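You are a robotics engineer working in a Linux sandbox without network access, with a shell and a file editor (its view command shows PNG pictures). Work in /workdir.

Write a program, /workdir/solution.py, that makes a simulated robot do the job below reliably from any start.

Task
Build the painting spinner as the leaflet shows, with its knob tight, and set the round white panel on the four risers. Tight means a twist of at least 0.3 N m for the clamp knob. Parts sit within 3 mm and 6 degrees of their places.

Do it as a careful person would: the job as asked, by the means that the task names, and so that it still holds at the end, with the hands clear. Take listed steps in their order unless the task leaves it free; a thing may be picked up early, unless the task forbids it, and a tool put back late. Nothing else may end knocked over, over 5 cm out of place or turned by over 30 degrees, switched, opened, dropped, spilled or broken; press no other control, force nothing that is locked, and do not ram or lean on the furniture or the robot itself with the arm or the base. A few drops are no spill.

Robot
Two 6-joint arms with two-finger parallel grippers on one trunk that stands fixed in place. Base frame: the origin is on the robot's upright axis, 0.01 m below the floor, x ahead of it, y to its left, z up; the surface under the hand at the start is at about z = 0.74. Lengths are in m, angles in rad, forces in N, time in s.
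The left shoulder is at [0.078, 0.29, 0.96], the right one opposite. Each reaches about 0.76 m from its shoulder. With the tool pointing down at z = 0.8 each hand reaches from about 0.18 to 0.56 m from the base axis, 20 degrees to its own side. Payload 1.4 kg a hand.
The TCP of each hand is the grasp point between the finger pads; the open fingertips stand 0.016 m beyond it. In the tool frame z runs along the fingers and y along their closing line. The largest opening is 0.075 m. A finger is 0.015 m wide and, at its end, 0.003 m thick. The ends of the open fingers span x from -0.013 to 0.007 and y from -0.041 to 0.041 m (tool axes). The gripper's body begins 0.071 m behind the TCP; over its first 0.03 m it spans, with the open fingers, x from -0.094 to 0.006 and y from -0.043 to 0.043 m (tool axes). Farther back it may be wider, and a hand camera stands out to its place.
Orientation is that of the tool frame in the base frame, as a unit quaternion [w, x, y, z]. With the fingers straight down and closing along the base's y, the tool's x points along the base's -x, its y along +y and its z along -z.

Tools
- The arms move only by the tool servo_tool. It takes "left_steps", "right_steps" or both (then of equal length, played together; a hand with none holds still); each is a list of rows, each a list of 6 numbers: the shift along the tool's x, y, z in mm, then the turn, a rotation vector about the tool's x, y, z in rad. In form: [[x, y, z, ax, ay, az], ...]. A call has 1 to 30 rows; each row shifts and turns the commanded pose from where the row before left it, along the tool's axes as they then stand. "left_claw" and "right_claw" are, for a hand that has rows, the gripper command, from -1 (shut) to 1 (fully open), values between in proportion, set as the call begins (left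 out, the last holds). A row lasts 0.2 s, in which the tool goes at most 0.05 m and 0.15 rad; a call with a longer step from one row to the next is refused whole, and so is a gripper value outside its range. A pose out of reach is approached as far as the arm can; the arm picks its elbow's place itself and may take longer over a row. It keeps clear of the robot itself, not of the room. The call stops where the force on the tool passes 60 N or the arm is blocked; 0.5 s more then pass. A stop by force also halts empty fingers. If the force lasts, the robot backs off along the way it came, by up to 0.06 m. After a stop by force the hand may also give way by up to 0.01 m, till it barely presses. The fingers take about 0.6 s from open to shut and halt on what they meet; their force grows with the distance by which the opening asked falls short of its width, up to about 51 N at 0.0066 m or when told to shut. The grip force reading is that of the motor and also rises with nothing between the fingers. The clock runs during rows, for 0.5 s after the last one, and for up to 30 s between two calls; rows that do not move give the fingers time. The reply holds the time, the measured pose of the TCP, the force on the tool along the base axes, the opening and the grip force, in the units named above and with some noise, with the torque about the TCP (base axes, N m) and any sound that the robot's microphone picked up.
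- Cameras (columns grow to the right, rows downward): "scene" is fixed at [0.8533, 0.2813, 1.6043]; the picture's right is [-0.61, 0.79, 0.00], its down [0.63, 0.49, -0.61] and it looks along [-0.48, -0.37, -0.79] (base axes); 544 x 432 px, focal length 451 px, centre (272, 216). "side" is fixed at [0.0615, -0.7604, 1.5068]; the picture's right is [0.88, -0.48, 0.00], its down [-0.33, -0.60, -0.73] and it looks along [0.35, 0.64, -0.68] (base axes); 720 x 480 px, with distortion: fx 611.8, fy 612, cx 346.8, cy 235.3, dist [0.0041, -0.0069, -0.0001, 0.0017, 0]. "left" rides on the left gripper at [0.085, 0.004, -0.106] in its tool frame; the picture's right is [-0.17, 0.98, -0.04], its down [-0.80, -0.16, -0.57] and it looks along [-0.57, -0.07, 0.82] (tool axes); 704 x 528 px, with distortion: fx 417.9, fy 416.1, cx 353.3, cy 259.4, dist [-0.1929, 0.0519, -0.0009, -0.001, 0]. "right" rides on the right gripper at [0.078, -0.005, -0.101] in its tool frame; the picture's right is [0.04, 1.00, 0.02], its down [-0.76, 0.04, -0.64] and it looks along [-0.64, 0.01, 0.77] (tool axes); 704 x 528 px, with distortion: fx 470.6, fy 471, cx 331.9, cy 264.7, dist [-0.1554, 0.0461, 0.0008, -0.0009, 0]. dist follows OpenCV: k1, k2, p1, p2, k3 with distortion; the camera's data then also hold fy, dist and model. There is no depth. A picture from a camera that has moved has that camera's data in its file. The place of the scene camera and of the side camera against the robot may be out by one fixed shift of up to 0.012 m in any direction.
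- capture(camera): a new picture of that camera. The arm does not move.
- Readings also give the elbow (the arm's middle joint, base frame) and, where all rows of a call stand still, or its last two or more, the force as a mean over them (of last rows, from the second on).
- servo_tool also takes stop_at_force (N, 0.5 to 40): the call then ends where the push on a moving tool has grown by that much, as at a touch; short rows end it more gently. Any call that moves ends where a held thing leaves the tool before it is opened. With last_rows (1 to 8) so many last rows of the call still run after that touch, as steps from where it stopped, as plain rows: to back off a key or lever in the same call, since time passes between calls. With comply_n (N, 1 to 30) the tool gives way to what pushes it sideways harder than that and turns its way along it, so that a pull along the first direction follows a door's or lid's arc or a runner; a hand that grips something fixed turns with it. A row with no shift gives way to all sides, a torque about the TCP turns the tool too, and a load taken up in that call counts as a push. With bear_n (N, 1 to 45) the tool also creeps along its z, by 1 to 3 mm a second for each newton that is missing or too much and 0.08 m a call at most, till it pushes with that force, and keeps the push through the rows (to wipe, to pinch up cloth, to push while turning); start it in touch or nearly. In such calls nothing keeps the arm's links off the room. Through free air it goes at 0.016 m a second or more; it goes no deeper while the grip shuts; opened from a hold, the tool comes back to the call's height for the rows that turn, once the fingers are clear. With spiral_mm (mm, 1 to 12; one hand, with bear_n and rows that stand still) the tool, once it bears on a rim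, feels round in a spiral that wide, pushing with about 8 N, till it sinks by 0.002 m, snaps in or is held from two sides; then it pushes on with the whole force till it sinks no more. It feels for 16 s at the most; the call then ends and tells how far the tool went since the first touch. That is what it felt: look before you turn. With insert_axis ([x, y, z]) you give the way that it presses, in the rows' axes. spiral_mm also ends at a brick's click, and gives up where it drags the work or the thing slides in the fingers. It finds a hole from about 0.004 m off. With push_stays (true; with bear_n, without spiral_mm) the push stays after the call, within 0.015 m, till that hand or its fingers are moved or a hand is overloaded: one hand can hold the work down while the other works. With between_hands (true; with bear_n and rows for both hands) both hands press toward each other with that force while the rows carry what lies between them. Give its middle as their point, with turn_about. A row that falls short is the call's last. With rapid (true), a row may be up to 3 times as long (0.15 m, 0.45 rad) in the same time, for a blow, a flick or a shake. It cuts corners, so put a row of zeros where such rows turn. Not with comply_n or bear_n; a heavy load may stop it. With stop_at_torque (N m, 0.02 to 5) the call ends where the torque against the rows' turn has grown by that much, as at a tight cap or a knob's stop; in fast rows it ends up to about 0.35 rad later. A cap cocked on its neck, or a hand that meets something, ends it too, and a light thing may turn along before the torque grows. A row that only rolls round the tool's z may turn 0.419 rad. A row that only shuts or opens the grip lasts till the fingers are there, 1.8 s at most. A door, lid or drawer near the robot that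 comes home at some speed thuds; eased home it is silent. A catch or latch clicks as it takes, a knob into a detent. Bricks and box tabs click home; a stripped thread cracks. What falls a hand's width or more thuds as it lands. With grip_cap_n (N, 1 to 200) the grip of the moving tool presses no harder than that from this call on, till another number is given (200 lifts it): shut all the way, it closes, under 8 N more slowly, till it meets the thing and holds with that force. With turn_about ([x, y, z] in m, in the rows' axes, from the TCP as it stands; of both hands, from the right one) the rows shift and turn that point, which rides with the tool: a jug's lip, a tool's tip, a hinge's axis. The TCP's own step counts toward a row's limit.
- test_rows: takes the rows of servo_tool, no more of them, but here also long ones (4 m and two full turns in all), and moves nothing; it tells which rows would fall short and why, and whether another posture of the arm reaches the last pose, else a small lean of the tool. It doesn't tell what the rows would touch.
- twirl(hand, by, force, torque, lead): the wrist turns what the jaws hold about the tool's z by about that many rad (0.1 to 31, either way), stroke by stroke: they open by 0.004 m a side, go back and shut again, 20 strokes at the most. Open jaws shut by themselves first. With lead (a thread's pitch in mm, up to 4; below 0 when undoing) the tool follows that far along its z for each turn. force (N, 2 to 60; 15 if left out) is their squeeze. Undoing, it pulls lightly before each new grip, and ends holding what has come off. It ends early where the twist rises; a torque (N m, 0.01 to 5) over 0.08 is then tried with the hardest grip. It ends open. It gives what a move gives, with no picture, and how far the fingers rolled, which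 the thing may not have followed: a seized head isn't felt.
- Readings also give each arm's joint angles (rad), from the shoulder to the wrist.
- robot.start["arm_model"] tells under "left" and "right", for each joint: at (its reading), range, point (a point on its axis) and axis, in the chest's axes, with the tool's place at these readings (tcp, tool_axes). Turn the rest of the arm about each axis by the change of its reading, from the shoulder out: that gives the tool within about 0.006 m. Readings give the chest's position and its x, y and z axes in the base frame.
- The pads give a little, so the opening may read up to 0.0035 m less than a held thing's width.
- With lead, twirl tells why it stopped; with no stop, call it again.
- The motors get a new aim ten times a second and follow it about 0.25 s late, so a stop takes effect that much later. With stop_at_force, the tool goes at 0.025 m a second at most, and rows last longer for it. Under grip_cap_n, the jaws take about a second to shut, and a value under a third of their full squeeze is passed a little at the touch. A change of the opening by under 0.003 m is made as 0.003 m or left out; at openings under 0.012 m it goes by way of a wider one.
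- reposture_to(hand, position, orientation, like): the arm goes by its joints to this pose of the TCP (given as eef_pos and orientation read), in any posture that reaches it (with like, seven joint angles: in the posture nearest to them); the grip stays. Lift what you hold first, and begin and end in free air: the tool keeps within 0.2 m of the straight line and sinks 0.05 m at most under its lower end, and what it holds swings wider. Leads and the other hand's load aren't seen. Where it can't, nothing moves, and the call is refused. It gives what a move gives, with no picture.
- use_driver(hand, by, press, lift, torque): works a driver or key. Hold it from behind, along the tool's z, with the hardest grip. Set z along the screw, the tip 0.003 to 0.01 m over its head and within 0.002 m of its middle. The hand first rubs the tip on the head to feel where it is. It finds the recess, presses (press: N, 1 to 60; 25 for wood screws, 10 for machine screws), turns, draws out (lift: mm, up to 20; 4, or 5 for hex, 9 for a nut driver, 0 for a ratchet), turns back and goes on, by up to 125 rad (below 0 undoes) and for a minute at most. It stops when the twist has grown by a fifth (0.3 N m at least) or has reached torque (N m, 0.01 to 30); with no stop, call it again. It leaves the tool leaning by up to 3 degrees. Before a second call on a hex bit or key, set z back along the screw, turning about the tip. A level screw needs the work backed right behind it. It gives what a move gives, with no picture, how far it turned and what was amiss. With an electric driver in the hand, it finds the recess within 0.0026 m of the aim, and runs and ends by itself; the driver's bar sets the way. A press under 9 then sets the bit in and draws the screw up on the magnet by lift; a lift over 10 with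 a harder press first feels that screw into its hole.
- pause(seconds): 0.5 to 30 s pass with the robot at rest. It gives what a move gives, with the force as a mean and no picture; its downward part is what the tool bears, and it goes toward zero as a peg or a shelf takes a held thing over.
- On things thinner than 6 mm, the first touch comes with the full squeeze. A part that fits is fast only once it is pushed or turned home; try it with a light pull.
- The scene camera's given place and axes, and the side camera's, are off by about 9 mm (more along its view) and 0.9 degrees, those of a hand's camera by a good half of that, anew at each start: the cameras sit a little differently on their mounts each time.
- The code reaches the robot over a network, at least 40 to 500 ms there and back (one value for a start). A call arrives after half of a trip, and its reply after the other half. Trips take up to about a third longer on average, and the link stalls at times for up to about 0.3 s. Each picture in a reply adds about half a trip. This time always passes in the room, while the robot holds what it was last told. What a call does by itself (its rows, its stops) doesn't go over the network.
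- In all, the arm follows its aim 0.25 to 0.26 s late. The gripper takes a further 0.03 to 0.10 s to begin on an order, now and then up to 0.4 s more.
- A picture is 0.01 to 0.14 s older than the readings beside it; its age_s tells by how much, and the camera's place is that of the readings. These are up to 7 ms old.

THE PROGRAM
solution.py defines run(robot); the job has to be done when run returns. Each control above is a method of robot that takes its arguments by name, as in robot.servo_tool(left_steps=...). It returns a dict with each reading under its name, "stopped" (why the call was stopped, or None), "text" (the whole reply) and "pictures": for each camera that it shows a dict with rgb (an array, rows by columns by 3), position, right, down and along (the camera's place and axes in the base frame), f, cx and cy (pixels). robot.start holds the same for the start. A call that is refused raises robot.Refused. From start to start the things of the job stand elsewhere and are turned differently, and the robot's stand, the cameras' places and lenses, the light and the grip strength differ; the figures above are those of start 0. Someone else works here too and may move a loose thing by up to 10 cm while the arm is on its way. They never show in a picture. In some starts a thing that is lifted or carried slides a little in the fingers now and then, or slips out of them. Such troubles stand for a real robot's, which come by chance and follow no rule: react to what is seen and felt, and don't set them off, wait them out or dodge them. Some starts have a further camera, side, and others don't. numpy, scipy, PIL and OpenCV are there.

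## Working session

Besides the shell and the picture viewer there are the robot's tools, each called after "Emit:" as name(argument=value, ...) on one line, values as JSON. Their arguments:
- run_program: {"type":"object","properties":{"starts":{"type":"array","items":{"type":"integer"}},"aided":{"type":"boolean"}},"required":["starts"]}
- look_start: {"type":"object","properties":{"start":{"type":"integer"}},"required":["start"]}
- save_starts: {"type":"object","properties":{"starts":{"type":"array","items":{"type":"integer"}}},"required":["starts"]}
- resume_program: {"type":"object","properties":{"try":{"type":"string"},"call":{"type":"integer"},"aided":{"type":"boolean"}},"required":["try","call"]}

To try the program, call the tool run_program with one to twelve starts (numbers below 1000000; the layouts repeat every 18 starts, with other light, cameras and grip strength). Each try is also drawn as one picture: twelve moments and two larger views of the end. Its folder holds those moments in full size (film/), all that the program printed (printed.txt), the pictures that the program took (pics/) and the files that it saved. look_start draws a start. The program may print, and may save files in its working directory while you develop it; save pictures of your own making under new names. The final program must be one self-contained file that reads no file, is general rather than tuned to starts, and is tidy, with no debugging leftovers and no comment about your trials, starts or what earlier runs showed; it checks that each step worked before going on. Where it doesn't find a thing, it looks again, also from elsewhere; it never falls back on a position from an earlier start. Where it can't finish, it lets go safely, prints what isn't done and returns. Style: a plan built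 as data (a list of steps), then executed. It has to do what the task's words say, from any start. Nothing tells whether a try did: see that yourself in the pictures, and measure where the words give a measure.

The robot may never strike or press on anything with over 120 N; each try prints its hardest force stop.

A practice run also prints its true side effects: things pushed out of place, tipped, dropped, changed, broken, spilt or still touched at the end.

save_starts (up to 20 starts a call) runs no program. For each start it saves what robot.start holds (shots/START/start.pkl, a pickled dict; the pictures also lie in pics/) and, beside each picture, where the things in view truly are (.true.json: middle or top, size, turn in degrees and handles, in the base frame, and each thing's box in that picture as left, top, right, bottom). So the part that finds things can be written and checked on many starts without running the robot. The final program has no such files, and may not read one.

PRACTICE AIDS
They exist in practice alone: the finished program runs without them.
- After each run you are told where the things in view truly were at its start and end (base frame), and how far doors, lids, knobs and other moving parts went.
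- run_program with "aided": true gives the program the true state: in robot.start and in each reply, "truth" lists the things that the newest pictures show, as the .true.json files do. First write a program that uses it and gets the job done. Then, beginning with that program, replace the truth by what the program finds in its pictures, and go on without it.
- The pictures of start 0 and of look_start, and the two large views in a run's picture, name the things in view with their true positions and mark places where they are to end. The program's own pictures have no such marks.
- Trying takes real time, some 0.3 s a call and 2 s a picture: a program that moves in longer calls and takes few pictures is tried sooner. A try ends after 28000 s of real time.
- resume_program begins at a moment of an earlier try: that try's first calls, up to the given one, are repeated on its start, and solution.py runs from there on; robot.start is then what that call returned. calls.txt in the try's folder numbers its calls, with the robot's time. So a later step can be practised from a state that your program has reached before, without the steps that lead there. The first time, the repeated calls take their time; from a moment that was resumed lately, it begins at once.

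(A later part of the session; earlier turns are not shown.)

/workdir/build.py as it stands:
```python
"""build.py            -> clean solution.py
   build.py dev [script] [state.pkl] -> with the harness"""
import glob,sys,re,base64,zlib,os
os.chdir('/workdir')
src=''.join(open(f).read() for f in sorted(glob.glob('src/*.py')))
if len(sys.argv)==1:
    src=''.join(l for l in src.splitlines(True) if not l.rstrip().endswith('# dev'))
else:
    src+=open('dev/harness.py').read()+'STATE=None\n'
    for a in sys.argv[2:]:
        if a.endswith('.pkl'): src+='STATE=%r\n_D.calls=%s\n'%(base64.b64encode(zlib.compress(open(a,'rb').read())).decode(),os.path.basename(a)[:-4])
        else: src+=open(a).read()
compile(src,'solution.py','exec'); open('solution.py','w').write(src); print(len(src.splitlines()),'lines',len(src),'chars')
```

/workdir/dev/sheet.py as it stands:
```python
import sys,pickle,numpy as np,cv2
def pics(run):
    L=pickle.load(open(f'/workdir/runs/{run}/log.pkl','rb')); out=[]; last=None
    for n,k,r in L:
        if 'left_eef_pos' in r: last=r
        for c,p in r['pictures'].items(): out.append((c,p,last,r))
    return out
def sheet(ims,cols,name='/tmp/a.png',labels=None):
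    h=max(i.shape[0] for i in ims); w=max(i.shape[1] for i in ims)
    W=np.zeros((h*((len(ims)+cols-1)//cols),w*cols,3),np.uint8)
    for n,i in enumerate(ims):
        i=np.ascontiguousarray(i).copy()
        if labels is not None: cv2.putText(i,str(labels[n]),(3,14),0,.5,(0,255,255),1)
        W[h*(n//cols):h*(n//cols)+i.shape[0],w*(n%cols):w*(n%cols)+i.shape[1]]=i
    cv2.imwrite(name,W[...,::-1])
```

```bash
cd /workdir && cat src/70_hands.py src/90_run.py
```

```text
# ---------------------------------------------------------------- handling

APPROACH = 45  # length of the straight way to and from a grip
SPREADS = (20, 9)  # by how much the fingers open beyond a part's width, with room and without
EASY = 4  # the cost up to which a plan isn't worth improving


def cheapest(costs, extra, limit=40):
    """Index and total of the cheapest entry, where each has an extra cost that is dear to work out."""
    best, least = None, np.inf
    for flat in np.argsort(costs, axis=None)[:limit]:
        index = np.unravel_index(flat, costs.shape)
        if costs[index] >= least - .2:
            break
        total = costs[index] + extra(*index)
        if total < least:
            best, least = index, total
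    return best, least


@dataclass
class Carry:
    """Which arm takes a part, by which grip, and to which pose."""
    cost: float = np.inf
    part: Part = None
    arm: Arm = None
    grip: np.ndarray = None
    goal: np.ndarray = None

    def __lt__(self, other):
        return self.cost < other.cost

    def __bool__(self):
        return bool(self.cost < np.inf)


class Hands(Finder):
    """Takes parts and puts them down."""

    unrest = 0.  # by how much costs are shaken, so that another try goes another way
    random = np.random.default_rng(0)

    # ---- planning

    def strain(self, arm, tools, rise, most_lean=62 * DEG):
        """How awkward these tool poses are, with the ways back and up from them; inf if out of reach."""
        lean = np.pi - tilt(tools)
        costs, near = np.full(lean.shape, np.inf), lean < most_lean
        near[near] = arm.slack(arm.joints(tools[near])) > -.09
        if near.any():
            read = arm.reading(tools[near])
            slack = np.min([arm.slack(arm.joints(at)) for at in (read, raised(read, rise), backed(read, APPROACH))], axis=0)
            costs[near] = np.where(slack > .05, 3 * ramp(slack, .35, .05) ** 2 + (lean[near] / (50 * DEG)) ** 2, np.inf)
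        return costs + self.unrest * self.random.random(costs.shape)

    def squeeze(self, arm, part, at, grip):
        """How tight it is round the open hand at a grip (inf if it doesn't fit), and how far it may open."""
        tools = np.concatenate([raised(at @ grip, [3, 13, 28]), backed(raised(at @ grip, 3), [20, APPROACH])])
        options = []
        for penalty, spread in enumerate(SPREADS):
            opening = min(part.width(grip) + spread, FULL_OPENING)
            gaps = self.room_at(arm, tools, opening, [part])
            cost = 2 * penalty + 1.5 * ramp(gaps[0], 4.5, 2) + 4 * ramp(gaps[1:].min(), 12, 2) ** 2
            options.append((cost if gaps.min() > 2 else np.inf, opening))
            if options[-1][0] < 2 or gaps.min() < -4:
                break
        return min(options)

    def takings(self, part, at=None):
        """For each arm that can take a part: the arm, its grips and their costs."""
        if at is None and self.holder(part):
            return [(self.holder(part), self.holder(part).grip[None], np.zeros(1))]
        at, (grips, drawbacks), found = part.at if at is None else at, part.grips(), []
        for arm in self.arms:
            costs = drawbacks[:, None] + self.strain(arm, at @ grips, 25) + 4 * np.abs((at @ grips)[..., 2, 1])
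            choices = [(row, *cheapest(cost, lambda i: self.squeeze(arm, part, at, row[i])[0])) for row, cost in zip(grips, costs)]
            choices = [(row[index], cost) for row, index, cost in choices if index]
            if choices:
                found.append((arm, *map(np.array, zip(*choices))))
        return found

    def plan(self, part, takings, goals, rise, clear_of=()):
        """The easiest way to lower a part to one of some goals; goals(arm, grips) gives their poses and costs."""
        best = Carry()
        for arm, grips, costs in takings:
            poses, extra = goals(arm, grips)
            poses = np.broadcast_to(poses, (len(poses), *grips.shape))

            def tightness(i, j):
                if any(part.shape.apart(poses[i, j][None], *thing)[0] < 12 for thing in clear_of):
                    return np.inf
                return self.squeeze(arm, part, poses[i, j], grips[j])[0]

            index, cost = cheapest(costs + extra + self.strain(arm, poses @ grips, rise), tightness, 80)
            if cost < best.cost:
                best = Carry(cost, part, arm, grips[index[1]], poses[index])
        return best

    def plan_to(self, part, seats, rise, takings=None, costs=0.):
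        takings = self.takings(part) if takings is None else takings
        return self.plan(part, takings, lambda *_: (seats[:, None], np.reshape(costs, (-1, 1))), rise)

    def free_spots(self, part):
        """Clear spots on the board, those in easy reach of both arms first."""
        spots = carry(self.board, self.scale * grid(np.arange(-135, 120, 15), np.arange(-60, 390, 15), [0]))
        room = np.min([shape.distance(carry(inverse(at), spots + 8 * Z)) for shape, at in self.things([part])[1:]]
                      + [norm(spots - self.on_board(WASHER_PEG), axis=1) - 15], axis=0) - min(part.shape.size, 30)
        reach = np.max([norm((spots - arm.root)[:, :2], axis=1) for arm in self.arms], axis=0)
        chosen = []
        for i in np.argsort(reach + 4 * (45 - room).clip(0) + 2 * (320 - spots[:, 0]).clip(0)):
            if room[i] > 15 and all(norm(spots[i] - other) > 50 for other in chosen):
                chosen.append(spots[i])
        return chosen[:10]

    def plan_aside(self, part, onward=lambda at: 0.):
        """The easiest way to stand a part on a clear spot; onward(pose) tells what it costs to go on from there."""
        def goals(arm, grips):
            yaw, pitch = grid(heading(spot - arm.root) + span(105, 15) * DEG, span(56, 8) * DEG).T
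            poses = pointing(yaw, pitch)[:, None] @ inverse(grips)
            poses[..., :3, 3] = spot
            lean = np.minimum(tilt(poses), np.pi - tilt(poses)) if two_faced else tilt(poses)
            corners = carry(inverse(self.board) @ poses, part.shape.corners) / self.scale
            on_board = ((corners > BOARD_LOW - 15) & (corners < BOARD_HIGH + 15))[..., :2].all((-1, -2))
            return part.resting(poses, spot[2]), np.where(on_board, lean / (5 * DEG), np.inf)

        two_faced = part.kind.reversible or part.kind is ARM
        best, takings = Carry(), self.takings(part)
        for tried, spot in enumerate(self.free_spots(part)):
            plan = self.plan(part, takings, goals, 25, self.things([part])[1:])
            if plan < best:
                flat = pose(spot + part.height / 2 * Z, heading(plan.goal[:3, 0]) * Z)
                plan.cost += onward(flat @ FLIP if two_faced and plan.goal[2, 2] < 0 else flat)
                best = min(best, plan)
            if best and tried >= 2:
                break
        return best

    # ---- doing

    def holder(self, part):
        return next((arm for arm in self.arms if arm.load is part), None)

    def look_at_load(self, arm):
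        """See how the part sits in the fingers. Its size tells its distance poorly, so that counts only after a slip."""
        part = arm.load
        if not arm.holds(part, arm.grip):
            raise Trouble(f"the {part.kind.name} is not between the fingers")
        view = self.look(arm, at_load=True)
        expected, freedom = arm.load_at, leeway([2, .4, 2], [.7, 3, .7], arm.at)
        slips = about(place(arm.at @ pose(PAD)), np.outer(span(24, 4) * DEG, arm.at[:3, 1])) @ expected
        slipped = scan([view], part.shape, slips, grid(span(12, 1), [0], span(12, 1)) @ arm.at[:3, :3].T)[0]
        found, rival = (fit([view], part.shape, guess, freedom, (6, 4, 3, 2, 1.5)) for guess in (expected, slipped))
        found = rival if rival.score > found.score + .1 else found
        trace_fit("held", [view], part, found, arm.at[:3, :3].T @ gap(found.at, expected).reshape(2, 3).T * [1, 1 / DEG], rival.score)  # dev
        if found.score > .3:
            change, ray = gap(found.at, expected)[:3], unit(place(expected) - place(view.at))
            along = ray * dot(change, ray)
            arm.grip = inverse(pose(-.8 * along * ramp(norm(change), 7, 3)) @ found.at) @ arm.at
        view.mask(part.shape, arm.load_at)
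        return view

    def reach_for(self, part, arm, grip):
        """Bring the open fingers round a part, after a last look at it."""
        opening = self.squeeze(arm, part, part.at, grip)[1]
        self.park(self.other(arm))
        arm.open(max(opening, 50))
        self.travel(arm, backed(part.at @ grip, APPROACH))
        self.refresh(part, self.look(arm))
        arm.open(opening)
        arm.glide(backed(part.at @ grip, 25))
        arm.glide(raised(part.at @ grip, 3))
        arm.settle(part.at @ grip, 1)

    def refresh(self, part, view):
        if not self.confirm(part, [view], part.at):
            part.lost = True
            raise Trouble(f"the {part.kind.name} is not where it was")

    def take(self, plan, lift=25):
        """Grip a part and lift it, unless it is in the hand already."""
        part, arm, grip = plan.part, plan.arm, plan.grip
        trace("take", part.kind.name, arm.side, plan.cost, "lean", 180 - tilt(part.at @ grip) / DEG, 180 - tilt(plan.goal @ grip) / DEG)  # dev
        if arm.load is part:
            return
        self.reach_for(part, arm, grip)
        arm.open(0)
        trace("gripped", arm.opening, part.width(grip), gap(part.at @ grip, arm.at))  # dev
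        arm.load, arm.grip = part, grip @ twist(untwist(inverse(part.at @ grip) @ arm.at) * [1, 0, 1, 0, 1, 0])
        if not arm.holds(part, grip):
            raise Trouble(f"the fingers missed the {part.kind.name}")
        arm.glide(raised(arm.at, lift), 8)
        self.look_at_load(arm)

    def let_go(self, arm, rise=35):
        """Ease off, open the fingers and lift the hand clear."""
        part, tool = arm.load, arm.at
        part.at, arm.load = arm.load_at, None
        if norm(place(arm.aim) - place(arm.read)) > 3:
            arm.push(tool)
        arm.open(self.squeeze(arm, part, part.at, arm.grip)[1])
        arm.glide(raised(tool, rise))

    def set_aside(self, plan):
        """Stand a part on the board, and see how it has come to lie."""
        part, arm = plan.part, plan.arm
        self.take(plan, self.lift_for(part))
        tool = plan.goal @ plan.grip
        self.park(self.other(arm))
        self.travel(arm, raised(tool, 25))
        self.look_at_load(arm)
        tool = part.resting(tool @ inverse(arm.grip), self.board[2, 3]) @ arm.grip
        arm.glide(raised(tool, 7))
        arm.sink(tool, 1)
        self.let_go(arm)
        flat = pose(place(part.at), heading(part.at[:3, 0]) * Z) @ (FLIP if part.at[2, 2] < 0 else np.eye(4))
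        if abs(part.at[2, 2]) < .97 or not self.confirm(part, [self.look(arm)], part.resting(flat, self.board[2, 3])):
            self.search(part)

    def lift_for(self, part):
        """How far a part has to be lifted straight to come free."""
        return 25 if part.at[2, 3] < self.board[2, 3] + 35 else 45

    def withdraw(self, arm):
        """Lift the hand out of whatever is round it, and park the arm."""
        if arm.load or self.room_at(arm, arm.at[None])[0] < 20:
            ways = np.concatenate([raised(arm.at, [75, 50]), backed(arm.at, [50]), raised(arm.at, [25])])
            room = np.minimum(self.room_at(arm, ways), 10) + 100 * np.minimum(arm.slack(arm.joints(arm.reading(ways))), .02) / .02
            if room.max() > 90:
                arm.glide(ways[room.argmax()])
        self.park(arm)


# ---------------------------------------------------------------- the job

PLAN = [
    ("find the parts", Builder.take_stock),
    ("put the spacer collar on the spindle", Builder.fit_part, COLLAR),
    ("put the ball bearing on the collar", Builder.fit_part, BEARING),
    ("put the drip shield on the bearing", Builder.fit_part, SHIELD),
    ("put the hub on the spindle", Builder.fit_part, HUB),
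    ("lay an arm in the hub, notch up", Builder.fit_part, ARM),
    ("lay the other arm across it, notch down", Builder.fit_part, ARM),
    ("put the washer on the stud", Builder.fit_part, WASHER),
    ("screw the clamp knob tight", Builder.screw_on_knob),
    *[(f"set riser {number} in its arm's middle hole", Builder.fit_part, RISER) for number in (1, 2, 3, 4)],
    ("lay the panel on the risers", Builder.lay_panel),
]
ATTEMPTS = 6


def carry_out(builder, words, action, *arguments):
    """Do one step, trying again after trouble; tells whether it was done."""
    builder.unrest = 0.
    for attempt in range(ATTEMPTS):
        try:
            if attempt:
                builder.recover()
            action(builder, *arguments)
            return True
        except (Trouble, builder.robot.Refused) as trouble:
            trace("TROUBLE", words, trouble, [f.name for f in _tb.extract_tb(trouble.__traceback__)][1:])  # dev
            checkpoint(builder, "trouble")  # dev
            print(f"Could not yet {words}: {trouble}")
    return False


def run(robot):
    robot = _Robot(robot)  # dev
    if STATE: return resume(robot)  # dev
    builder, steps = Builder(robot), list(PLAN)
    while steps and carry_out(builder, *steps[0]):
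        steps.pop(0)
        builder.done = len(PLAN) - len(steps); checkpoint(builder, PLAN[builder.done - 1][0])  # dev
    builder.finish()
    print("Not done: " + "; ".join(step[0] for step in steps) if steps else "The spinner is built.")
```

```bash
cd /workdir && head -260 src/80_build.py
```

```text
# ---------------------------------------------------------------- building

@dataclass
class Seat:
    """Where a part goes, at the kit's full size."""
    kind: Kind
    height: float  # of its middle over the board
    rim: float  # how far above that it first meets its spindle, stud or hole
    give: float = 0  # how far that gives way under a light push
    short: float = 0  # how far above its seat it is let go, to keep the fingers clear


SEATS = {seat.kind: seat for seat in (
    Seat(COLLAR, 31, 65), Seat(BEARING, 45, 49), Seat(SHIELD, 56, 37), Seat(HUB, 92, 27), Seat(ARM, 106, 24),
    Seat(WASHER, 114.5, 10, short=3), Seat(KNOB, 124.5, 7.5), Seat(RISER, 127.5, 11, give=7), Seat(PANEL, 145, 14))}
FEELING = np.vstack([[0 * Z], 1.8 * level(np.arange(5) * 144 * DEG), 3.4 * level(np.arange(7) * 720 / 7 * DEG)])
TIGHT, AIMED_TWIST = .4, .55  # N m on the knob: the least that is accepted, and what is aimed at
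PANEL_BITE = 16  # how far the tool's grasp point lies inside the panel's rim


class Builder(Hands):
    """The steps of the leaflet."""

    knob_turned = knob_twist = 0.

    # ---- the spinner

    def all_of(self, kind, fitted=None):
        return [part for part in self.parts if part.kind is kind and fitted in (None, part.fitted)]

    def stack(self):
        """The foot with all that is fitted to it."""
        return [part for part in self.parts if part.fitted or part.kind is FOOT]

    def rotor(self):
        return [part for part in self.parts if part.fitted and part.kind in (HUB, ARM, RISER)]

    def on_axis(self, height):
        """The pose on the spindle's axis at this height, turned with the hub."""
        yaw = heading(self.all_of(HUB)[0].at[:3, 0]) if self.rotor() else 0.
        return pose([*place(self.all_of(FOOT)[0].at)[:2], self.board[2, 3] + height * self.scale], yaw * Z)

    def note_turn(self, angle):
        turn = about(place(self.on_axis(0)), angle * Z)
        for part in self.rotor():
            part.at = turn @ part.at
        return turn

    def sight_spinner(self, views):
        """Note how the rotor has turned; gives the move from where the spinner was believed to where it shows."""
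        parts = self.rotor() or self.stack()
        frame, shape = self.on_axis(106 if self.rotor() else 50), Shape()
        for part in parts:
            shape.join(part.shape, inverse(frame) @ part.at)
        shape, others = shape.finished(), self.things(parts)
        turns = span(90 if len(parts) == 2 else 45, 1.5) if self.rotor() else [0]
        guesses = [frame, scan(views, shape, frame @ rolls(Z, turns), grid(span(3, 1.5), span(3, 1.5), [0]), others)[0]]
        found = max((fit(views, shape, guess, leeway([.5, .5, .1], [.1, .1, 4]), (6, 4, 3, 2, 1.5), others) for guess in guesses),
                    key=lambda result: result.evidence)
        change = gap(found.at, frame)
        trace("spinner", found.score, found.count, change * [1, 1, 1, 57, 57, 57], true_of("hub"))  # dev
        if found.evidence < .15 or norm(change[:3]) > 5:
            raise Trouble("the spinner is not as expected")
        return pose(change[:3] * [1, 1, 0]) @ self.note_turn(change[5] if self.rotor() else 0)

    def find_spinner(self):
        """Look whether the foot has moved on the board and how the rotor stands."""
        foot, stack = self.all_of(FOOT)[0], self.stack()
        before, self.foot_shift = foot.at, None
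        self.put_board(self.board, self.scale)
        views = self.look_from_sides(place(self.board if before is None else before), 340)
        if foot.lost or not self.confirm(foot, views, before, 20):
            for part in stack:
                part.lost = True
            try:
                if not self.spot(foot, views):
                    raise Trouble("the spinner's foot is not to be seen")
            finally:
                for part in stack:
                    part.lost = part.at is None
        for part in stack:
            if part is not foot:
                part.at = pose((place(foot.at) - place(before)) * [1, 1, 0]) @ part.at
        shift = place(inverse(self.board) @ foot.at) * [1, 1, 0] / self.scale
        trace("foot", shift)  # dev
        self.foot_shift = pose(shift * (norm(shift) > 1))
        self.put_board(self.board, self.scale)
        self.sight_spinner(views)

    def refresh(self, part, view):
        if part.fitted:
            self.sight_spinner([view])
        else:
            super().refresh(part, view)

    def plan_spin(self, angle):
        """How to turn the rotor: by the knob, or before that is on, by an arm or the hub."""
        handle = (self.all_of(KNOB, True) or self.all_of(ARM, True) or self.all_of(HUB))[0]
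        grips, drawbacks = handle.grips()
        grips, drawbacks = grips.reshape(-1, 4, 4), np.repeat(drawbacks, grips.shape[1])
        poses = about(place(self.on_axis(0)), np.linspace(0, angle, 4)[:, None] * Z) @ handle.at
        plans = [Carry()]
        for arm in self.arms:
            index, cost = cheapest(drawbacks + self.strain(arm, poses[:, None] @ grips, 35).max(0),
                                   lambda i: self.squeeze(arm, handle, handle.at, grips[i])[0])
            if index and not arm.load:
                plans.append(Carry(cost, handle, arm, grips[index], poses[-1]))
        return min(plans)

    def spin(self, angle):
        plan = self.plan_spin(angle)
        arm, handle = plan.arm, plan.part
        trace("spin", angle / DEG, arm.side, plan.cost)  # dev
        self.reach_for(handle, arm, plan.grip)
        arm.open(0)
        arm.circle(arm.at, place(self.on_axis(0)), angle)
        self.note_turn(angle)
        arm.open(handle.width(plan.grip) + SPREADS[0])
        arm.glide(raised(arm.at, 35))
        self.sight_spinner([self.look(arm)])

    def with_best_turn(self, planner, angles):
        """A plan; first the rotor is turned, where that makes it much easier."""
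        best, turn = planner(), 0
        least = best.cost - 1.5
        for angle in np.array(angles) * DEG if self.rotor() else ():
            if best.cost > EASY:
                self.note_turn(angle)
                plan = planner()
                self.note_turn(-angle)
                if plan.cost < least and self.plan_spin(angle):
                    best, turn, least = plan, angle, plan.cost
        if not turn:
            return best
        self.spin(turn)
        return planner()

    # ---- fitting a part

    def places(self, part):
        """The poses in which a part would sit right, and what speaks against each."""
        seat = self.on_axis(SEATS[part.kind].height)
        if part.kind is HUB:
            turns = np.arange(0, 360, 10)
            best = heading(place(seat) - self.nearer_arm(place(seat)).root) / DEG + 45
            return seat @ rolls(Z, turns), np.abs(wrap(turns - best, 90)) / 20
        if part.kind is ARM:
            lower = self.all_of(ARM, True)
            return (lower[0].at @ rolls(Z, (90, 270)) @ FLIP if lower else seat @ rolls(Z, (0, 90, 180, 270))), 0.
        if part.kind is RISER:
            holes = [hole for hole in seat @ rolls(Z, (0, 90, 180, 270)) @ pose(ARM_HOLES[1] * self.scale * X)
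                     if all(norm(place(hole) - place(riser.at)) > 30 for riser in self.all_of(RISER, True))]
            return np.concatenate([part.turns(hole) for hole in holes]), 0.
        return part.turns(seat), 0.

    def plan_fitting(self, part, at=None):
        if part.kind is KNOB:
            return self.plan(part, self.takings(part, at), self.stroke_starts, 30)
        seats, costs = self.places(part)
        return self.plan_to(part, seats, SEATS[part.kind].rim + 20, self.takings(part, at), costs)

    def next_part(self, kind):
        """The loose part of this kind to fit next: the one in the hand, or an arm that lies the right way up."""
        parts = self.all_of(kind, False)
        for part in self.all_of(FOOT) + parts:
            if part.lost:
                self.find_spinner() if part.kind is FOOT else self.search(part)
        return max(parts, key=lambda part: 3 * bool(self.holder(part)) + part.at[2, 2] * (1 if len(parts) > 1 else -1))

    def fetch(self, kind):
        """A plan that takes a part to its seat; a part that lies awkwardly is first stood where it is easy to take."""
        for _ in range(4):
            part = self.next_part(kind)
            parts = self.all_of(RISER, False) if kind is RISER and not self.holder(part) else [part]

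            def planner():
                return min(self.plan_fitting(each) for each in parts if kind is RISER or self.holder(each) or each.lies_flat())

            if kind is RISER:
                plan = self.with_best_turn(planner, (-30, 30, -60, 60, -90, 90, -15, 15, -45, 45))
                if plan:
                    return plan
                break
            plan = planner() if self.holder(part) or part.lies_flat() else Carry()
            detour = Carry()
            if plan.cost > EASY + 1:
                detour = self.plan_aside(part, lambda at: self.plan_fitting(part, at).cost)
                trace("fetch", kind.name, plan.cost, detour.cost)  # dev
            if detour.cost + 1 < plan.cost:
                self.set_aside(detour)
            elif plan:
                return plan
            else:
                self.make_way(part)
        raise Trouble(f"there is no way to bring the {kind.name} to its place")

    def make_way(self, part):
        """Where a part can't be brought to its seat: move its neighbour, turn it over or turn the hub."""
        if not self.takings(part):
            loose = [other for other in self.parts if other is not part and other.kind.tips
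                     and not (other.fitted or other.lost or other.kind is RISER)]
            neighbour = min(loose, key=lambda other: other.shape.apart(other.at[None], part.shape, part.at, 200.)[0], default=None)
            plan = neighbour and self.plan_aside(neighbour)
            if plan:
                return self.set_aside(plan)
        elif part.kind is ARM:
            if dot(part.at[:3, 2], self.places(part)[0][0, :3, 2]) < .7:
                return self.turn_over(part)
            if self.with_best_turn(lambda: self.plan_aside(part, lambda at: self.plan_fitting(part, at).cost), (-25, 25, -45, 45)):
                return None
        raise Trouble(f"there is no way to take the {part.kind.name}")

    def insert(self, arm, goal):
        """Lower the held part onto its spindle or into its hole, feeling round where it doesn't go in at once."""
        part = arm.load
        seat = SEATS[part.kind]
        rim = (seat.rim - 7 * (part.kind is ARM and goal[2, 2] < 0)) * self.scale
        entered = rim - seat.give - 4.2
        self.park(self.other(arm))
        self.travel(arm, raised(goal @ arm.grip, rim + 20))
        for offset in FEELING:
            before = self.on_axis(0)
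            seen = pose(offset) @ self.sight_spinner([self.look_at_load(arm)]) @ goal
            goal, tool = self.on_axis(0) @ inverse(before) @ goal, seen @ arm.grip
            arm.glide(raised(tool, rim + 9))
            arm.glide(raised(tool, rim + 4))
            arm.settle(raised(tool, rim + 3), .7, .2)
            trace("hover", gap(arm.at, tool)[:3], rim, true_of(part.kind.name.split()[-1]))  # dev
            if not arm.sink(tool, entered):
                trace("blocked", gap(arm.at, tool)[:3], true_of(part.kind.name.split()[-1]), true_of("hub"))  # dev
                arm.wiggle(place(seen), 3.5)
            if arm.height_over(tool) < entered + 1:
                break
            arm.glide(raised(tool, rim + 20))
        else:
            raise Trouble(f"the {part.kind.name} doesn't go in")
        for _ in range(2):
            if arm.sink(tool, seat.short + 1.5, 14) or arm.height_over(tool) < seat.short + 3:
                break
            arm.wiggle(place(seen), 2.5, 3 * DEG)
        self.let_go(arm, max(rim + 15, 35))
        return goal

    def check_seated(self, arm, part, seat):
        """See that a part that was let go sits in its place; a part that sits elsewhere counts as loose again."""
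        part.at, part.fitted, views = seat, True, [self.look(arm)]
        for thorough in (False, True):
            if thorough:
                views = self.look_from_sides(place(part.at), 230 + part.shape.size, 10)
            with suppress(Trouble):
                self.sight_spinner(views)
            others = self.things([part])
            high = scan(views, part.shape, [part.at], np.outer(np.arange(0, SEATS[part.kind].rim + 2), Z), others)[0]
            found = max((fit(views, part.shape, guess, leeway([.3, .3, 1], [1, 1, .5]), (4, 3, 2, 1.5), others)
                         for guess in (part.at, high)), key=lambda result: result.score)
            miss = gap(found.at, part.at)
            trace_fit("seated", views, part, found, miss * [1, 1, 1, 57, 57, 57], [true_of(part.kind.name.split()[-1])])  # dev
            if found.score > .3 and norm(miss[:2]) < 2.5 and abs(miss[2]) < 2.5 and norm(miss[3:5]) < 5 * DEG:
```

```bash
cd /workdir && tail -n +261 src/80_build.py; cat dev/env.py
```

```text
                return
        part.at, part.fitted, part.lost = found.at, False, found.score < .3
        raise Trouble(f"the {part.kind.name} doesn't sit in its place")

    def fit_part(self, kind):
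        plan = self.fetch(kind)
        self.take(plan, self.lift_for(plan.part))
        self.check_seated(plan.arm, plan.part, self.insert(plan.arm, plan.goal))

    # ---- the knob

    def stroke_starts(self, arm, grips):
        """The knob's poses on the stud, the cheaper the farther each grip can turn it from there."""
        poses = self.on_axis(SEATS[KNOB].height) @ rolls(Z, -np.arange(36) * 10)
        free = np.isfinite(self.strain(arm, poses[:, None] @ grips, 8))
        steps = np.cumprod([np.roll(free, -i, 0) for i in range(22)], 0).sum(0)
        return poses[:, None], np.where(steps > 6, 80 / np.maximum(steps, 1) - 80 / 22, np.inf)

    def plan_brace(self, arm, tool):
        """Where the other hand's fingers keep the cross from turning along, and how far the knob then turns in a stroke."""
        helper, hub = self.other(arm), self.on_axis(104)
        tools = about(place(hub), -np.arange(23)[:, None] * 10 * DEG * Z) @ tool
        q = arm.joints(arm.reading(tools))
        free = (arm.slack(arm.joints(arm.reading(raised(tools, 8)))) > .04) & (arm.slack(q) > .04)
        spoke, yaw, pitch = grid(heading(hub[:3, 0]) + np.arange(4) * 90 * DEG, span(90, 15) * DEG, np.arange(30, 75, 10) * DEG).T
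        ahead = level(spoke - 90 * DEG)
        tips = place(hub) + 128 * self.scale * level(spoke) + 29 * ahead
        braces = pose(tips) @ pointing(heading(tips - helper.root) + yaw, pitch) @ pose(-PAD)
        costs = self.strain(helper, braces, 40, 80 * DEG) / 3 + 3 * np.abs(dot(braces[:, :3, 2], ahead) + .2)

        def steps(i):
            if self.room_at(helper, raised(braces[i], [0, 20, 40]), 0).min() < 4:
                return 0
            return np.cumprod(free & (self.room_between(arm, q, [(arm.hand(45), tools)], braces[i]) > 20)).sum()

        index, _ = cheapest(costs, lambda i: 100 / max(steps(i) - 1, .1) - 100 / free.cumprod().sum(), 120)
        if not index or steps(*index) < 5:
            raise Trouble("there is no room to hold the cross")
        trace("brace", steps(*index), free.cumprod().sum(), spoke[index] / DEG, yaw[index] / DEG, pitch[index] / DEG)  # dev
        return braces[index], (steps(*index) - 1) * 10 * DEG

    def stroke(self, arm, tool, length):
        """Turn the gripped knob clockwise, in steps that shrink as the twist rises; gives the angle turned."""
        middle, turned, idle = place(self.on_axis(0)), 0., np.clip(arm.moment[2], 0, .15)
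        while turned < length and self.knob_twist < AIMED_TWIST:
            step = 50 if self.knob_turned < 3 * 360 * DEG else 25
            if self.knob_twist > .2:
                step = np.clip((AIMED_TWIST - self.knob_twist) * 45, 4, 15)
            step = min(step * DEG, length - turned)
            arm.circle(about(middle, -turned * Z) @ tool, middle, -step)
            turned, self.knob_turned = turned + step, self.knob_turned + step
            torque = arm.moment + np.cross(place(arm.at) - middle, arm.force) / 1000
            self.knob_twist = max(self.knob_twist, torque[2] - idle)
            trace("  turn", self.knob_turned / DEG, torque[2], idle, gap(arm.aim, arm.read) * [1, 1, 1, 57, 57, 57], arm.force, true_of("knob"), true_of("hub"))  # dev
        return turned

    def screw_on_knob(self):
        """Set the knob on the stud and turn it tight, while the other hand holds the cross."""
        knob = self.all_of(KNOB)[0]
        plan = self.plan_fitting(knob) if knob.fitted else self.fetch(KNOB)
        if not plan:
            raise Trouble("there is no way to turn the knob")
        arm, helper, opening = plan.arm, self.other(plan.arm), knob.width(plan.grip) + 11
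        if not knob.fitted:
            self.knob_turned = self.knob_twist = 0.
            self.take(plan, self.lift_for(knob))
        else:
            arm.open(opening)
        tool = plan.goal @ self.ideal_grip(knob, plan.grip)
        self.park(helper)
        self.travel(arm, raised(tool, 30))
        self.sight_spinner([self.look(arm)])
        brace, length = self.plan_brace(arm, tool)
        helper.open(0)
        self.travel(helper, raised(brace, 40))
        self.look(helper)
        helper.glide(brace)
        shift = place(self.sight_spinner([self.look_at_load(arm) if arm.load else self.look(arm)]) @ plan.goal) - place(plan.goal)
        tool = start = pose(shift) @ tool
        if arm.load:
            start = pose(shift) @ plan.goal @ arm.grip
            arm.glide(raised(start, 16))
            arm.settle(raised(start, 11), .7, .2)
            trace("hover", gap(arm.at, start)[:3], true_of("knob"), true_of("hub"))  # dev
            arm.sink(start, 1, 4)
            start = raised(start, arm.height_over(start) - 5)
        while self.knob_twist < AIMED_TWIST:
            if not arm.load:
                arm.glide(tool)
                arm.settle(tool, 1.5)
                arm.open(0)
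                start = raised(tool, -3 if self.knob_turned < 360 * DEG else -1)
            if not arm.holds(knob, plan.grip) or self.knob_turned > 10 * 360 * DEG:
                knob.fitted, knob.lost = False, True
                raise Trouble("the knob doesn't take the thread")
            before = self.knob_twist
            turned = self.stroke(arm, start, length)
            arm.load, knob.at, knob.fitted = None, plan.goal, True
            end = about(place(knob.at), -turned * Z) @ tool
            arm.open(opening)
            if self.knob_twist >= AIMED_TWIST or min(before, self.knob_twist) > TIGHT:
                break
            arm.circle(end, place(knob.at), turned)
        arm.glide(raised(arm.at, 8))
        arm.glide(backed(arm.at, APPROACH))
        helper.glide(raised(about(place(knob.at), -3 * DEG * Z) @ brace, 40))
        self.note_turn(-5 * DEG)
        self.park(helper)
        self.check_seated(arm, knob, plan.goal)

    @staticmethod
    def ideal_grip(part, grip):
        """The planned grip that is most like an actual one."""
        grips = part.grips()[0].reshape(-1, 4, 4)
        nearest = grips[norm(gap(grips, grip)[:, 3:], axis=1).argmin()]
        return pose(turn=gap(grip, nearest)[5] * Z) @ nearest

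    # ---- the panel

    def edge_grips(self, arm, panel, at, pivot):
        """The easiest way to hold the panel by its rim: cost, its pose turned to suit, and the tilt that the wrist needs."""
        yaw, dip = grid(heading(place(at) - arm.root) + np.arange(10, 75, 3) * DEG, np.arange(0, 20, 1.5) * DEG).T
        poses, grip = pose(place(at), yaw[:, None] * Z), self.edge_grip(panel)
        tools, low = (poses @ about(point, dip[:, None] * Y) @ grip for point in (pivot, place(grip)))
        ways = np.stack([tools, raised(tools, 25), low, self.swung(arm, low, 25), self.swung(arm, low, 50)], 1)
        slack = arm.slack(arm.joints(arm.reading(ways))).min(1)

        def tightness(i):
            room = self.room_at(arm, ways[i], 38, [panel]).min()
            return 4 * ramp(room, 16, 4) if room > 4 else np.inf

        index, cost = cheapest(np.where(slack > .06, dip / (5 * DEG) + 2 * ramp(slack, .16, .06), np.inf), tightness, 150)
        return Carry(cost, panel, arm, grip, poses[index] @ about(pivot, dip[index] * Y)) if index else Carry()

    @staticmethod
    def edge_grip(panel):
        return pose(turn=Y * np.pi / 2) @ pose((PANEL_BITE - panel.shape.size) * Z, Z * np.pi / 2)

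    @staticmethod
    def swung(arm, tools, by):
        """Level tools drawn back as the arm swings about its shoulder, which leaves the wrist as it is."""
        here, there = place(tools) - arm.root, place(backed(tools, by)) - arm.root
        outward = level(heading(here)) * (norm(there[..., :2], axis=-1) - norm(here[..., :2], axis=-1))[..., None]
        return about(arm.root, (heading(there) - heading(here))[..., None] * Z) @ pose(outward) @ tools

    def take_panel(self, arm, panel):
        if panel.lost or not self.confirm(panel, self.look_from_sides(place(panel.at), 350), panel.at, 12):
            self.search(panel)
        plan = self.edge_grips(arm, panel, panel.at, place(self.edge_grip(panel)))
        if not plan:
            raise Trouble("there is no way to take the panel")
        tool, before = plan.goal @ plan.grip, panel.at
        trace("take panel", plan.cost, tilt(plan.goal) / DEG, true_of("round"))  # dev
        self.park(self.other(arm))
        self.travel(arm, self.swung(arm, tool, 50))
        self.refresh(panel, self.look(arm))
        if norm(place(panel.at) - place(before)) > 4:
            raise Trouble("the panel has moved")
        arm.open(38)
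        arm.glide(self.swung(arm, tool, 42))
        arm.glide(tool)
        arm.settle(tool, 1.5)
        shift = (place(arm.at) - place(tool)) * [1, 1, 0]
        arm.open(0)
        arm.load, arm.grip = panel, inverse(plan.goal) @ pose(shift) @ tool
        arm.push(raised(arm.at, 30 + 110 * tilt(plan.goal)))
        arm.allow_for_lag()
        trace("panel held", arm.opening, true_of("round"), place(arm.load_at), tilt(arm.load_at) / DEG)  # dev

    def lay_panel(self):
        """Lay the panel between the risers' pins: far rim first, then the near rim is let down on the lower finger."""
        arm, watcher = self.arms
        panel, seat = self.all_of(PANEL)[0], self.on_axis(SEATS[PANEL].height)
        far_rim = np.array([panel.shape.size * np.sqrt(.5), 0, -panel.height / 2])
        plan = self.with_best_turn(lambda: self.edge_grips(arm, panel, seat, far_rim), (-15, 15, -30, 30, -45, 45))
        if not plan:
            raise Trouble("there is no way to lay the panel")
        if not arm.load:
            self.take_panel(arm, panel)
        self.park(watcher)
        self.travel(arm, raised(plan.goal @ arm.grip, 25))
        watcher.open(FULL_OPENING)
        views = [self.look_at(watcher, place(seat), 380, yaw, 10) for yaw in (-30, 30)]
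        shift = place(self.sight_spinner(views) @ seat) - place(seat)
        guess = scan(views, panel.shape, [arm.load_at], grid(span(20, 2), span(20, 2), span(6, 2)))[0]
        found = fit(views, panel.shape, guess, leeway([3, 3, 1], [1, 1, .1]), (6, 4, 3, 2, 1.5), self.things())
        trace_fit("panel", views, panel, found, gap(found.at, arm.load_at) * [1, 1, 1, 57, 57, 57], [true_of("round"), true_of("hub")])  # dev
        if found.score < .35 or not arm.holds(panel, arm.grip):
            raise Trouble("the panel is not in the fingers as expected")
        arm.grip = inverse(found.at) @ arm.at
        tool = pose(shift) @ plan.goal @ arm.grip
        if self.room_at(arm, tool[None], 38)[0] < 2:
            raise Trouble("a riser is in the hand's way")
        arm.glide(raised(tool, 20))
        arm.settle(raised(tool, 16), 1, .2)
        trace("hover", true_of("round"), true_of("hub"))  # dev
        arm.sink(tool, 0, 5)
        trace("down", true_of("round"), true_of("hub"))  # dev
        dip = tilt(plan.goal)
        low = pose(place(plan.goal @ about(far_rim, -dip * Y) @ arm.grip) + shift - place(tool)) @ tool
        arm.load, panel.at = None, seat
        arm.open(panel.height + 5 + 2 * PANEL_BITE * dip)
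        arm.push(low, 4)
        trace("low", true_of("round"), true_of("hub"))  # dev
        arm.open(38)
        arm.glide(self.swung(arm, low, 50))
        self.check_seated(arm, panel, seat)

    # ---- after trouble

    def recover(self):
        """Give up a load that isn't held right, and bring both hands clear."""
        self.unrest += .5
        for arm in self.arms:
            if arm.load and not arm.holds(arm.load, arm.grip):
                arm.load.at, arm.load.lost, arm.load = arm.load_at, True, None
            if not arm.load:
                arm.open(arm.opening + 15)
        for arm in self.arms:
            self.withdraw(arm)
        if self.parts:
            self.find_spinner()

    def finish(self):
        """Put down whatever is still held, and leave the hands clear."""
        for arm in self.arms:
            with suppress(Trouble, self.robot.Refused):
                plan = arm.load and self.plan_aside(arm.load)
                if plan:
                    self.set_aside(plan)
                self.withdraw(arm)
import glob,pickle,os,sys,time
sys.path.insert(0,'/workdir/dev')
for _f in sorted(glob.glob('/workdir/src/[1-8]*.py')): exec(compile(open(_f).read(),_f,'exec'))
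from truths import truth,STARTS
from sheet import sheet
np.set_printoptions(precision=2,suppress=True,linewidth=200)
def start(s): return pickle.load(open(f'/workdir/shots/{s}/start.pkl','rb'))
def toolpose(r,h):
    w,x,y,z=r[h+'_orientation']; return pose(np.array(r[h+'_eef_pos'])*1e3,Rotation.from_quat([x,y,z,w]).as_rotvec())
def show(v,items,z=1,mask=False):
    im=v.image*(.6+.4*v.clear[...,None]) +(1-v.clear[...,None])*[0,0,50] if mask else v.image
    im=cv2.resize(im.clip(0,255).astype(np.uint8),None,fx=z,fy=z,interpolation=cv2.INTER_CUBIC)
    for it in items:
        for u in v.outline(it[0],it[1])[1]: cv2.circle(im,tuple(np.round(((u+.5)*z-.5)*16).astype(int)),11,it[2] if len(it)>2 else (0,255,0),-1,cv2.LINE_AA,4)
    return im
def zoom(v,items,p,mm=50,size=240):
    z=float(np.clip(size/(2*mm*v.focal[0]/norm(place(v.at)-p)),.5,6)); u=v.project(np.array(p)[None])[0]
    return cv2.getRectSubPix(show(v,items,z),(size,size),tuple(np.clip(u,0,[v.image.shape[1]-1,v.image.shape[0]-1])*z))[::-1,::-1]
def trace(*a): print(*a)
def trace_view(b,v,f,g): print(v.arm.side[0],'sc %.2f n%d'%(f.score,f.count),'chg %.1f %.2f'%(norm(g[:3]),norm(g[3:])/DEG),'trim %.1f %.2f'%(norm(v.arm.trim[:3]),norm(v.arm.trim[3:])/DEG),'s%.4f'%b.scale,place(b.board).round(1))
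def load_state(path):
    import io
    u=pickle.Unpickler(open(glob.glob('/workdir/runs/'+path)[0],'rb')); u.persistent_load=lambda k:None if k in('robot','none') else globals()[k]
    b=u.load(); b.__dict__.setdefault('foot_shift',np.eye(4)); b.put_board(b.board,b.scale)
    for p in b.parts: p.shape=Part(p.kind,b.scale).shape
    return b
def load_view(path):
    d=pickle.load(open(glob.glob(path if path[0]=='/' else '/workdir/runs/'+path)[0],'rb'))
    v=View(dict(d['pic'],rgb=cv2.imdecode(d['png'],1))); v.at=d['at']; v.clear=cv2.imdecode(d['clear'],0).astype(np.float32); v.d=d
    return v
def why(b,a,p,tool,op=None):
    poses=np.concatenate([raised(tool,[3,8]),backed(raised(tool,3),[20,APPROACH])]); h=a.hand(op or min(75,p.width+SPREAD)); read=a.reading(poses)
    wrist=carry(poses@inverse(read),a.bones(a.joints(read))[:,-3:])
    for n,s,at in [('board',b.board_shape,b.board),('room',b.room_shape,b.board)]+[(q.kind.name,q.shape,q.at) for q in b.parts if q is not p and q.at is not None]:
        g=h.apart(poses,s,at); w=s.distance(carry(inverse(at),wrist)).min(1)-42
        if min(g.min(),w.min())<8: print('  ',n,g,w)
    print('   trunk',h.apart(read,b.TRUNK,np.eye(4)))
SURVEYS=[1,3,6,8,9,12,13,14,16,25]
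def survey_of(s,run='013',redo=False):
    d=f'/workdir/runs/{run}_start{s}'; b=load_state(f'{run}_start{s}/states/42.pkl'); vs=[load_view(f) for f in sorted(glob.glob(d+'/views/*.pkl'))]
    T=pickle.load(open(d+'/truth.pkl','rb'))
    if redo:
        b.sightings=[]; b.doubt=b.BOARD_DOUBT; b.put_board(pose(place(b.board)+[10,5,5]),.96)
        for a in b.arms: a.errors=a.errors*0
        for v in vs*2:
            v.arm=b.arms[v.d['side']=='left']; v.read=v.d['read']; b.sightings=[x for x in b.sightings if x[1] is not v.read]; v.at=v.arm.truly(v.read)@v.arm.lens; b.register(v)
    r=np.array(sorted(t['centre'] for t in T if 'riser' in t['name']))*1e3; f=[t for t in T if 'foot' in t['name']][0]
    W=b.board@inverse(pose([f['centre'][0]*1e3,f['centre'][1]*1e3,f['foot_top_z'][0]*1e3],Z*heading(r[-1]-r[0])))
    for t in T: t['p']=carry(W,np.array([t['centre']])*1e3)[0]
    return b,vs,T,norm(r[-1]-r[0])/165
```

```bash
cd /workdir && python build.py dev && ls runs | tail -5
```

```text
2135 lines 106830 chars
013_start8
013_start9
014_start13
015_start13
016_start13
```

Emit:
run_program(starts=[2,13], aided=true)

```text
start 2: the program ran to its end; ended at 318 s after 161 calls; force stops 0; side effects: none; picture: runs/017_start2/film.png
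truly, at the start (base frame, m): spacer collar middle [0.655, 0.125, 0.762], turned 162.0 degrees; ball bearing middle [0.346, 0.183, 0.76], turned -62.0 degrees; drip shield middle [0.62, 0.257, 0.759], turned 168.0 degrees; spinner hub middle [0.495, 0.262, 0.784], turned -108.0 degrees; wide washer middle [0.477, 0.134, 0.769], turned 72.0 degrees; spinner arm middle [0.523, -0.001, 0.761], turned -165.0 degrees; spinner arm middle [0.521, 0.077, 0.761], turned -176.0 degrees; panel riser middle [0.413, -0.283, 0.783], turned 58.0 degrees; panel riser middle [0.467, -0.281, 0.783], turned -175.0 degrees; panel riser middle [0.52, -0.28, 0.783], turned 61.0 degrees; panel riser middle [0.574, -0.278, 0.783], turned -140.0 degrees; round painting panel middle [0.52, -0.451, 0.813], turned -126.0 degrees; clamp knob middle [0.334, -0.125, 0.746], turned 71.0 degrees; spinner foot middle [0.526, -0.138, 0.797], turned -88.0 degrees; spinner work board middle [0.516, -0.138, 0.773], turned -88.0 degrees
truly, at the end (base frame, m): spacer collar middle [0.537, -0.148, 0.785], turned 171.0 degrees; ball bearing middle [0.346, 0.183, 0.76], turned -62.0 degrees; drip shield middle [0.62, 0.257, 0.759], turned 168.0 degrees; spinner hub middle [0.495, 0.262, 0.784], turned -108.0 degrees; wide washer middle [0.477, 0.134, 0.769], turned 72.0 degrees; spinner arm middle [0.523, -0.001, 0.761], turned -165.0 degrees; spinner arm middle [0.521, 0.077, 0.761], turned -176.0 degrees; panel riser middle [0.413, -0.283, 0.783], turned 58.0 degrees; panel riser middle [0.467, -0.281, 0.783], turned -175.0 degrees; panel riser middle [0.52, -0.28, 0.783], turned 61.0 degrees; panel riser middle [0.574, -0.278, 0.783], turned -140.0 degrees; round painting panel middle [0.52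, -0.451, 0.813], turned -126.0 degrees; clamp knob middle [0.334, -0.125, 0.746], turned 71.0 degrees; spinner work board middle [0.516, -0.138, 0.773], turned -88.0 degrees; spinner foot middle [0.537, -0.148, 0.797], turned -88.0 degrees
Could not yet put the spacer collar on the spindle: the spacer collar doesn't sit in its place
Could not yet put the spacer collar on the spindle: the spacer collar is not where it was
Could not yet put the spacer collar on the spindle: the spacer collar is not where it was
Could not yet put the spacer collar on the spindle: there is no way to take the spacer collar
Could not yet put the spacer collar on the spindle: there is no way to take the spacer collar
Could not yet put the spacer collar on the spindle: there is no way to take the spacer collar
Not done: put the spacer collar on the spindle; put the ball bearing on the collar; put the drip shield on the bearing; put the hub on the spindle; lay an arm in the hub, notch up; lay the other arm across it, notch down; put the washer on the stud; screw the clamp knob tight; set riser 1 in its arm's middle hole; set riser 2 in its arm's middle hole; set riser 3 in its arm's middle hole; set riser 4 in its arm's middle hole; lay the panel on the risers

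start 13: the program ran to its end; ended at 552 s after 292 calls; force stops 0; side effects: spinner arm1 is still touched; picture: runs/017_start13/film.png
truly, at the start (base frame, m): spacer collar middle [0.428, 0.268, 0.753], turned -120.0 degrees; ball bearing middle [0.364, 0.192, 0.752], turned -24.0 degrees; drip shield middle [0.524, 0.241, 0.751], turned -128.0 degrees; spinner hub middle [0.483, 0.322, 0.775], turned 159.0 degrees; wide washer middle [0.477, 0.198, 0.761], turned -99.0 degrees; spinner arm middle [0.465, 0.082, 0.752], turned 174.0 degrees; spinner arm middle [0.505, 0.125, 0.752], turned 178.0 degrees; panel riser middle [0.389, -0.206, 0.774], turned -18.0 degrees; panel riser middle [0.442, -0.207, 0.774], turned 148.0 degrees; panel riser middle [0.494, -0.209, 0.774], turned -177.0 degrees; panel riser middle [0.547, -0.211, 0.774], turned -64.0 degrees; round painting panel middle [0.517, -0.347, 0.804], turned -6.0 degrees; clamp knob middle [0.332, 0.162, 0.747], turned -140.0 degrees; spinner foot middle [0.508, -0.071, 0.788], turned -92.0 degrees; spinner work board middle [0.499, -0.07, 0.764], turned -92.0 degrees
truly, at the end (base frame, m): spacer collar middle [0.509, -0.071, 0.776], turned 125.0 degrees; ball bearing middle [0.508, -0.071, 0.79], turned -103.0 degrees; drip shield middle [0.508, -0.071, 0.8], turned 158.0 degrees; spinner hub middle [0.508, -0.071, 0.835], turned 70.0 degrees; wide washer middle [0.477, 0.198, 0.761], turned -99.0 degrees; spinner arm middle [0.352, -0.353, 0.959], turned 167.0 degrees; spinner arm middle [0.505, 0.125, 0.752], turned 178.0 degrees; panel riser middle [0.389, -0.206, 0.774], turned -18.0 degrees; panel riser middle [0.442, -0.207, 0.774], turned 148.0 degrees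; panel riser middle [0.494, -0.209, 0.774], turned -177.0 degrees; panel riser middle [0.547, -0.211, 0.774], turned -64.0 degrees; round painting panel middle [0.517, -0.347, 0.804], turned -6.0 degrees; clamp knob middle [0.332, 0.162, 0.747], turned -140.0 degrees; spinner work board middle [0.499, -0.07, 0.764], turned -92.0 degrees; spinner foot middle [0.508, -0.071, 0.788], turned -92.0 degrees
Could not yet put the hub on the spindle: the left arm stopped short: stopped in row 7 (left hand): the held thing left the tool; the commanded pose is now the measured one
Could not yet lay an arm in the hub, notch up: the spinner is not as expected
Could not yet lay an arm in the hub, notch up: the spinner is not as expected
Could not yet lay an arm in the hub, notch up: the spinner is not as expected
Could not yet lay an arm in the hub, notch up: the spinner is not as expected
Could not yet lay an arm in the hub, notch up: the spinner is not as expected
Could not yet lay an arm in the hub, notch up: the spinner is not as expected
Not done: lay an arm in the hub, notch up; lay the other arm across it, notch down; put the washer on the stud; screw the clamp knob tight; set riser 1 in its arm's middle hole; set riser 2 in its arm's middle hole; set riser 3 in its arm's middle hole; set riser 4 in its arm's middle hole; lay the panel on the risers
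```

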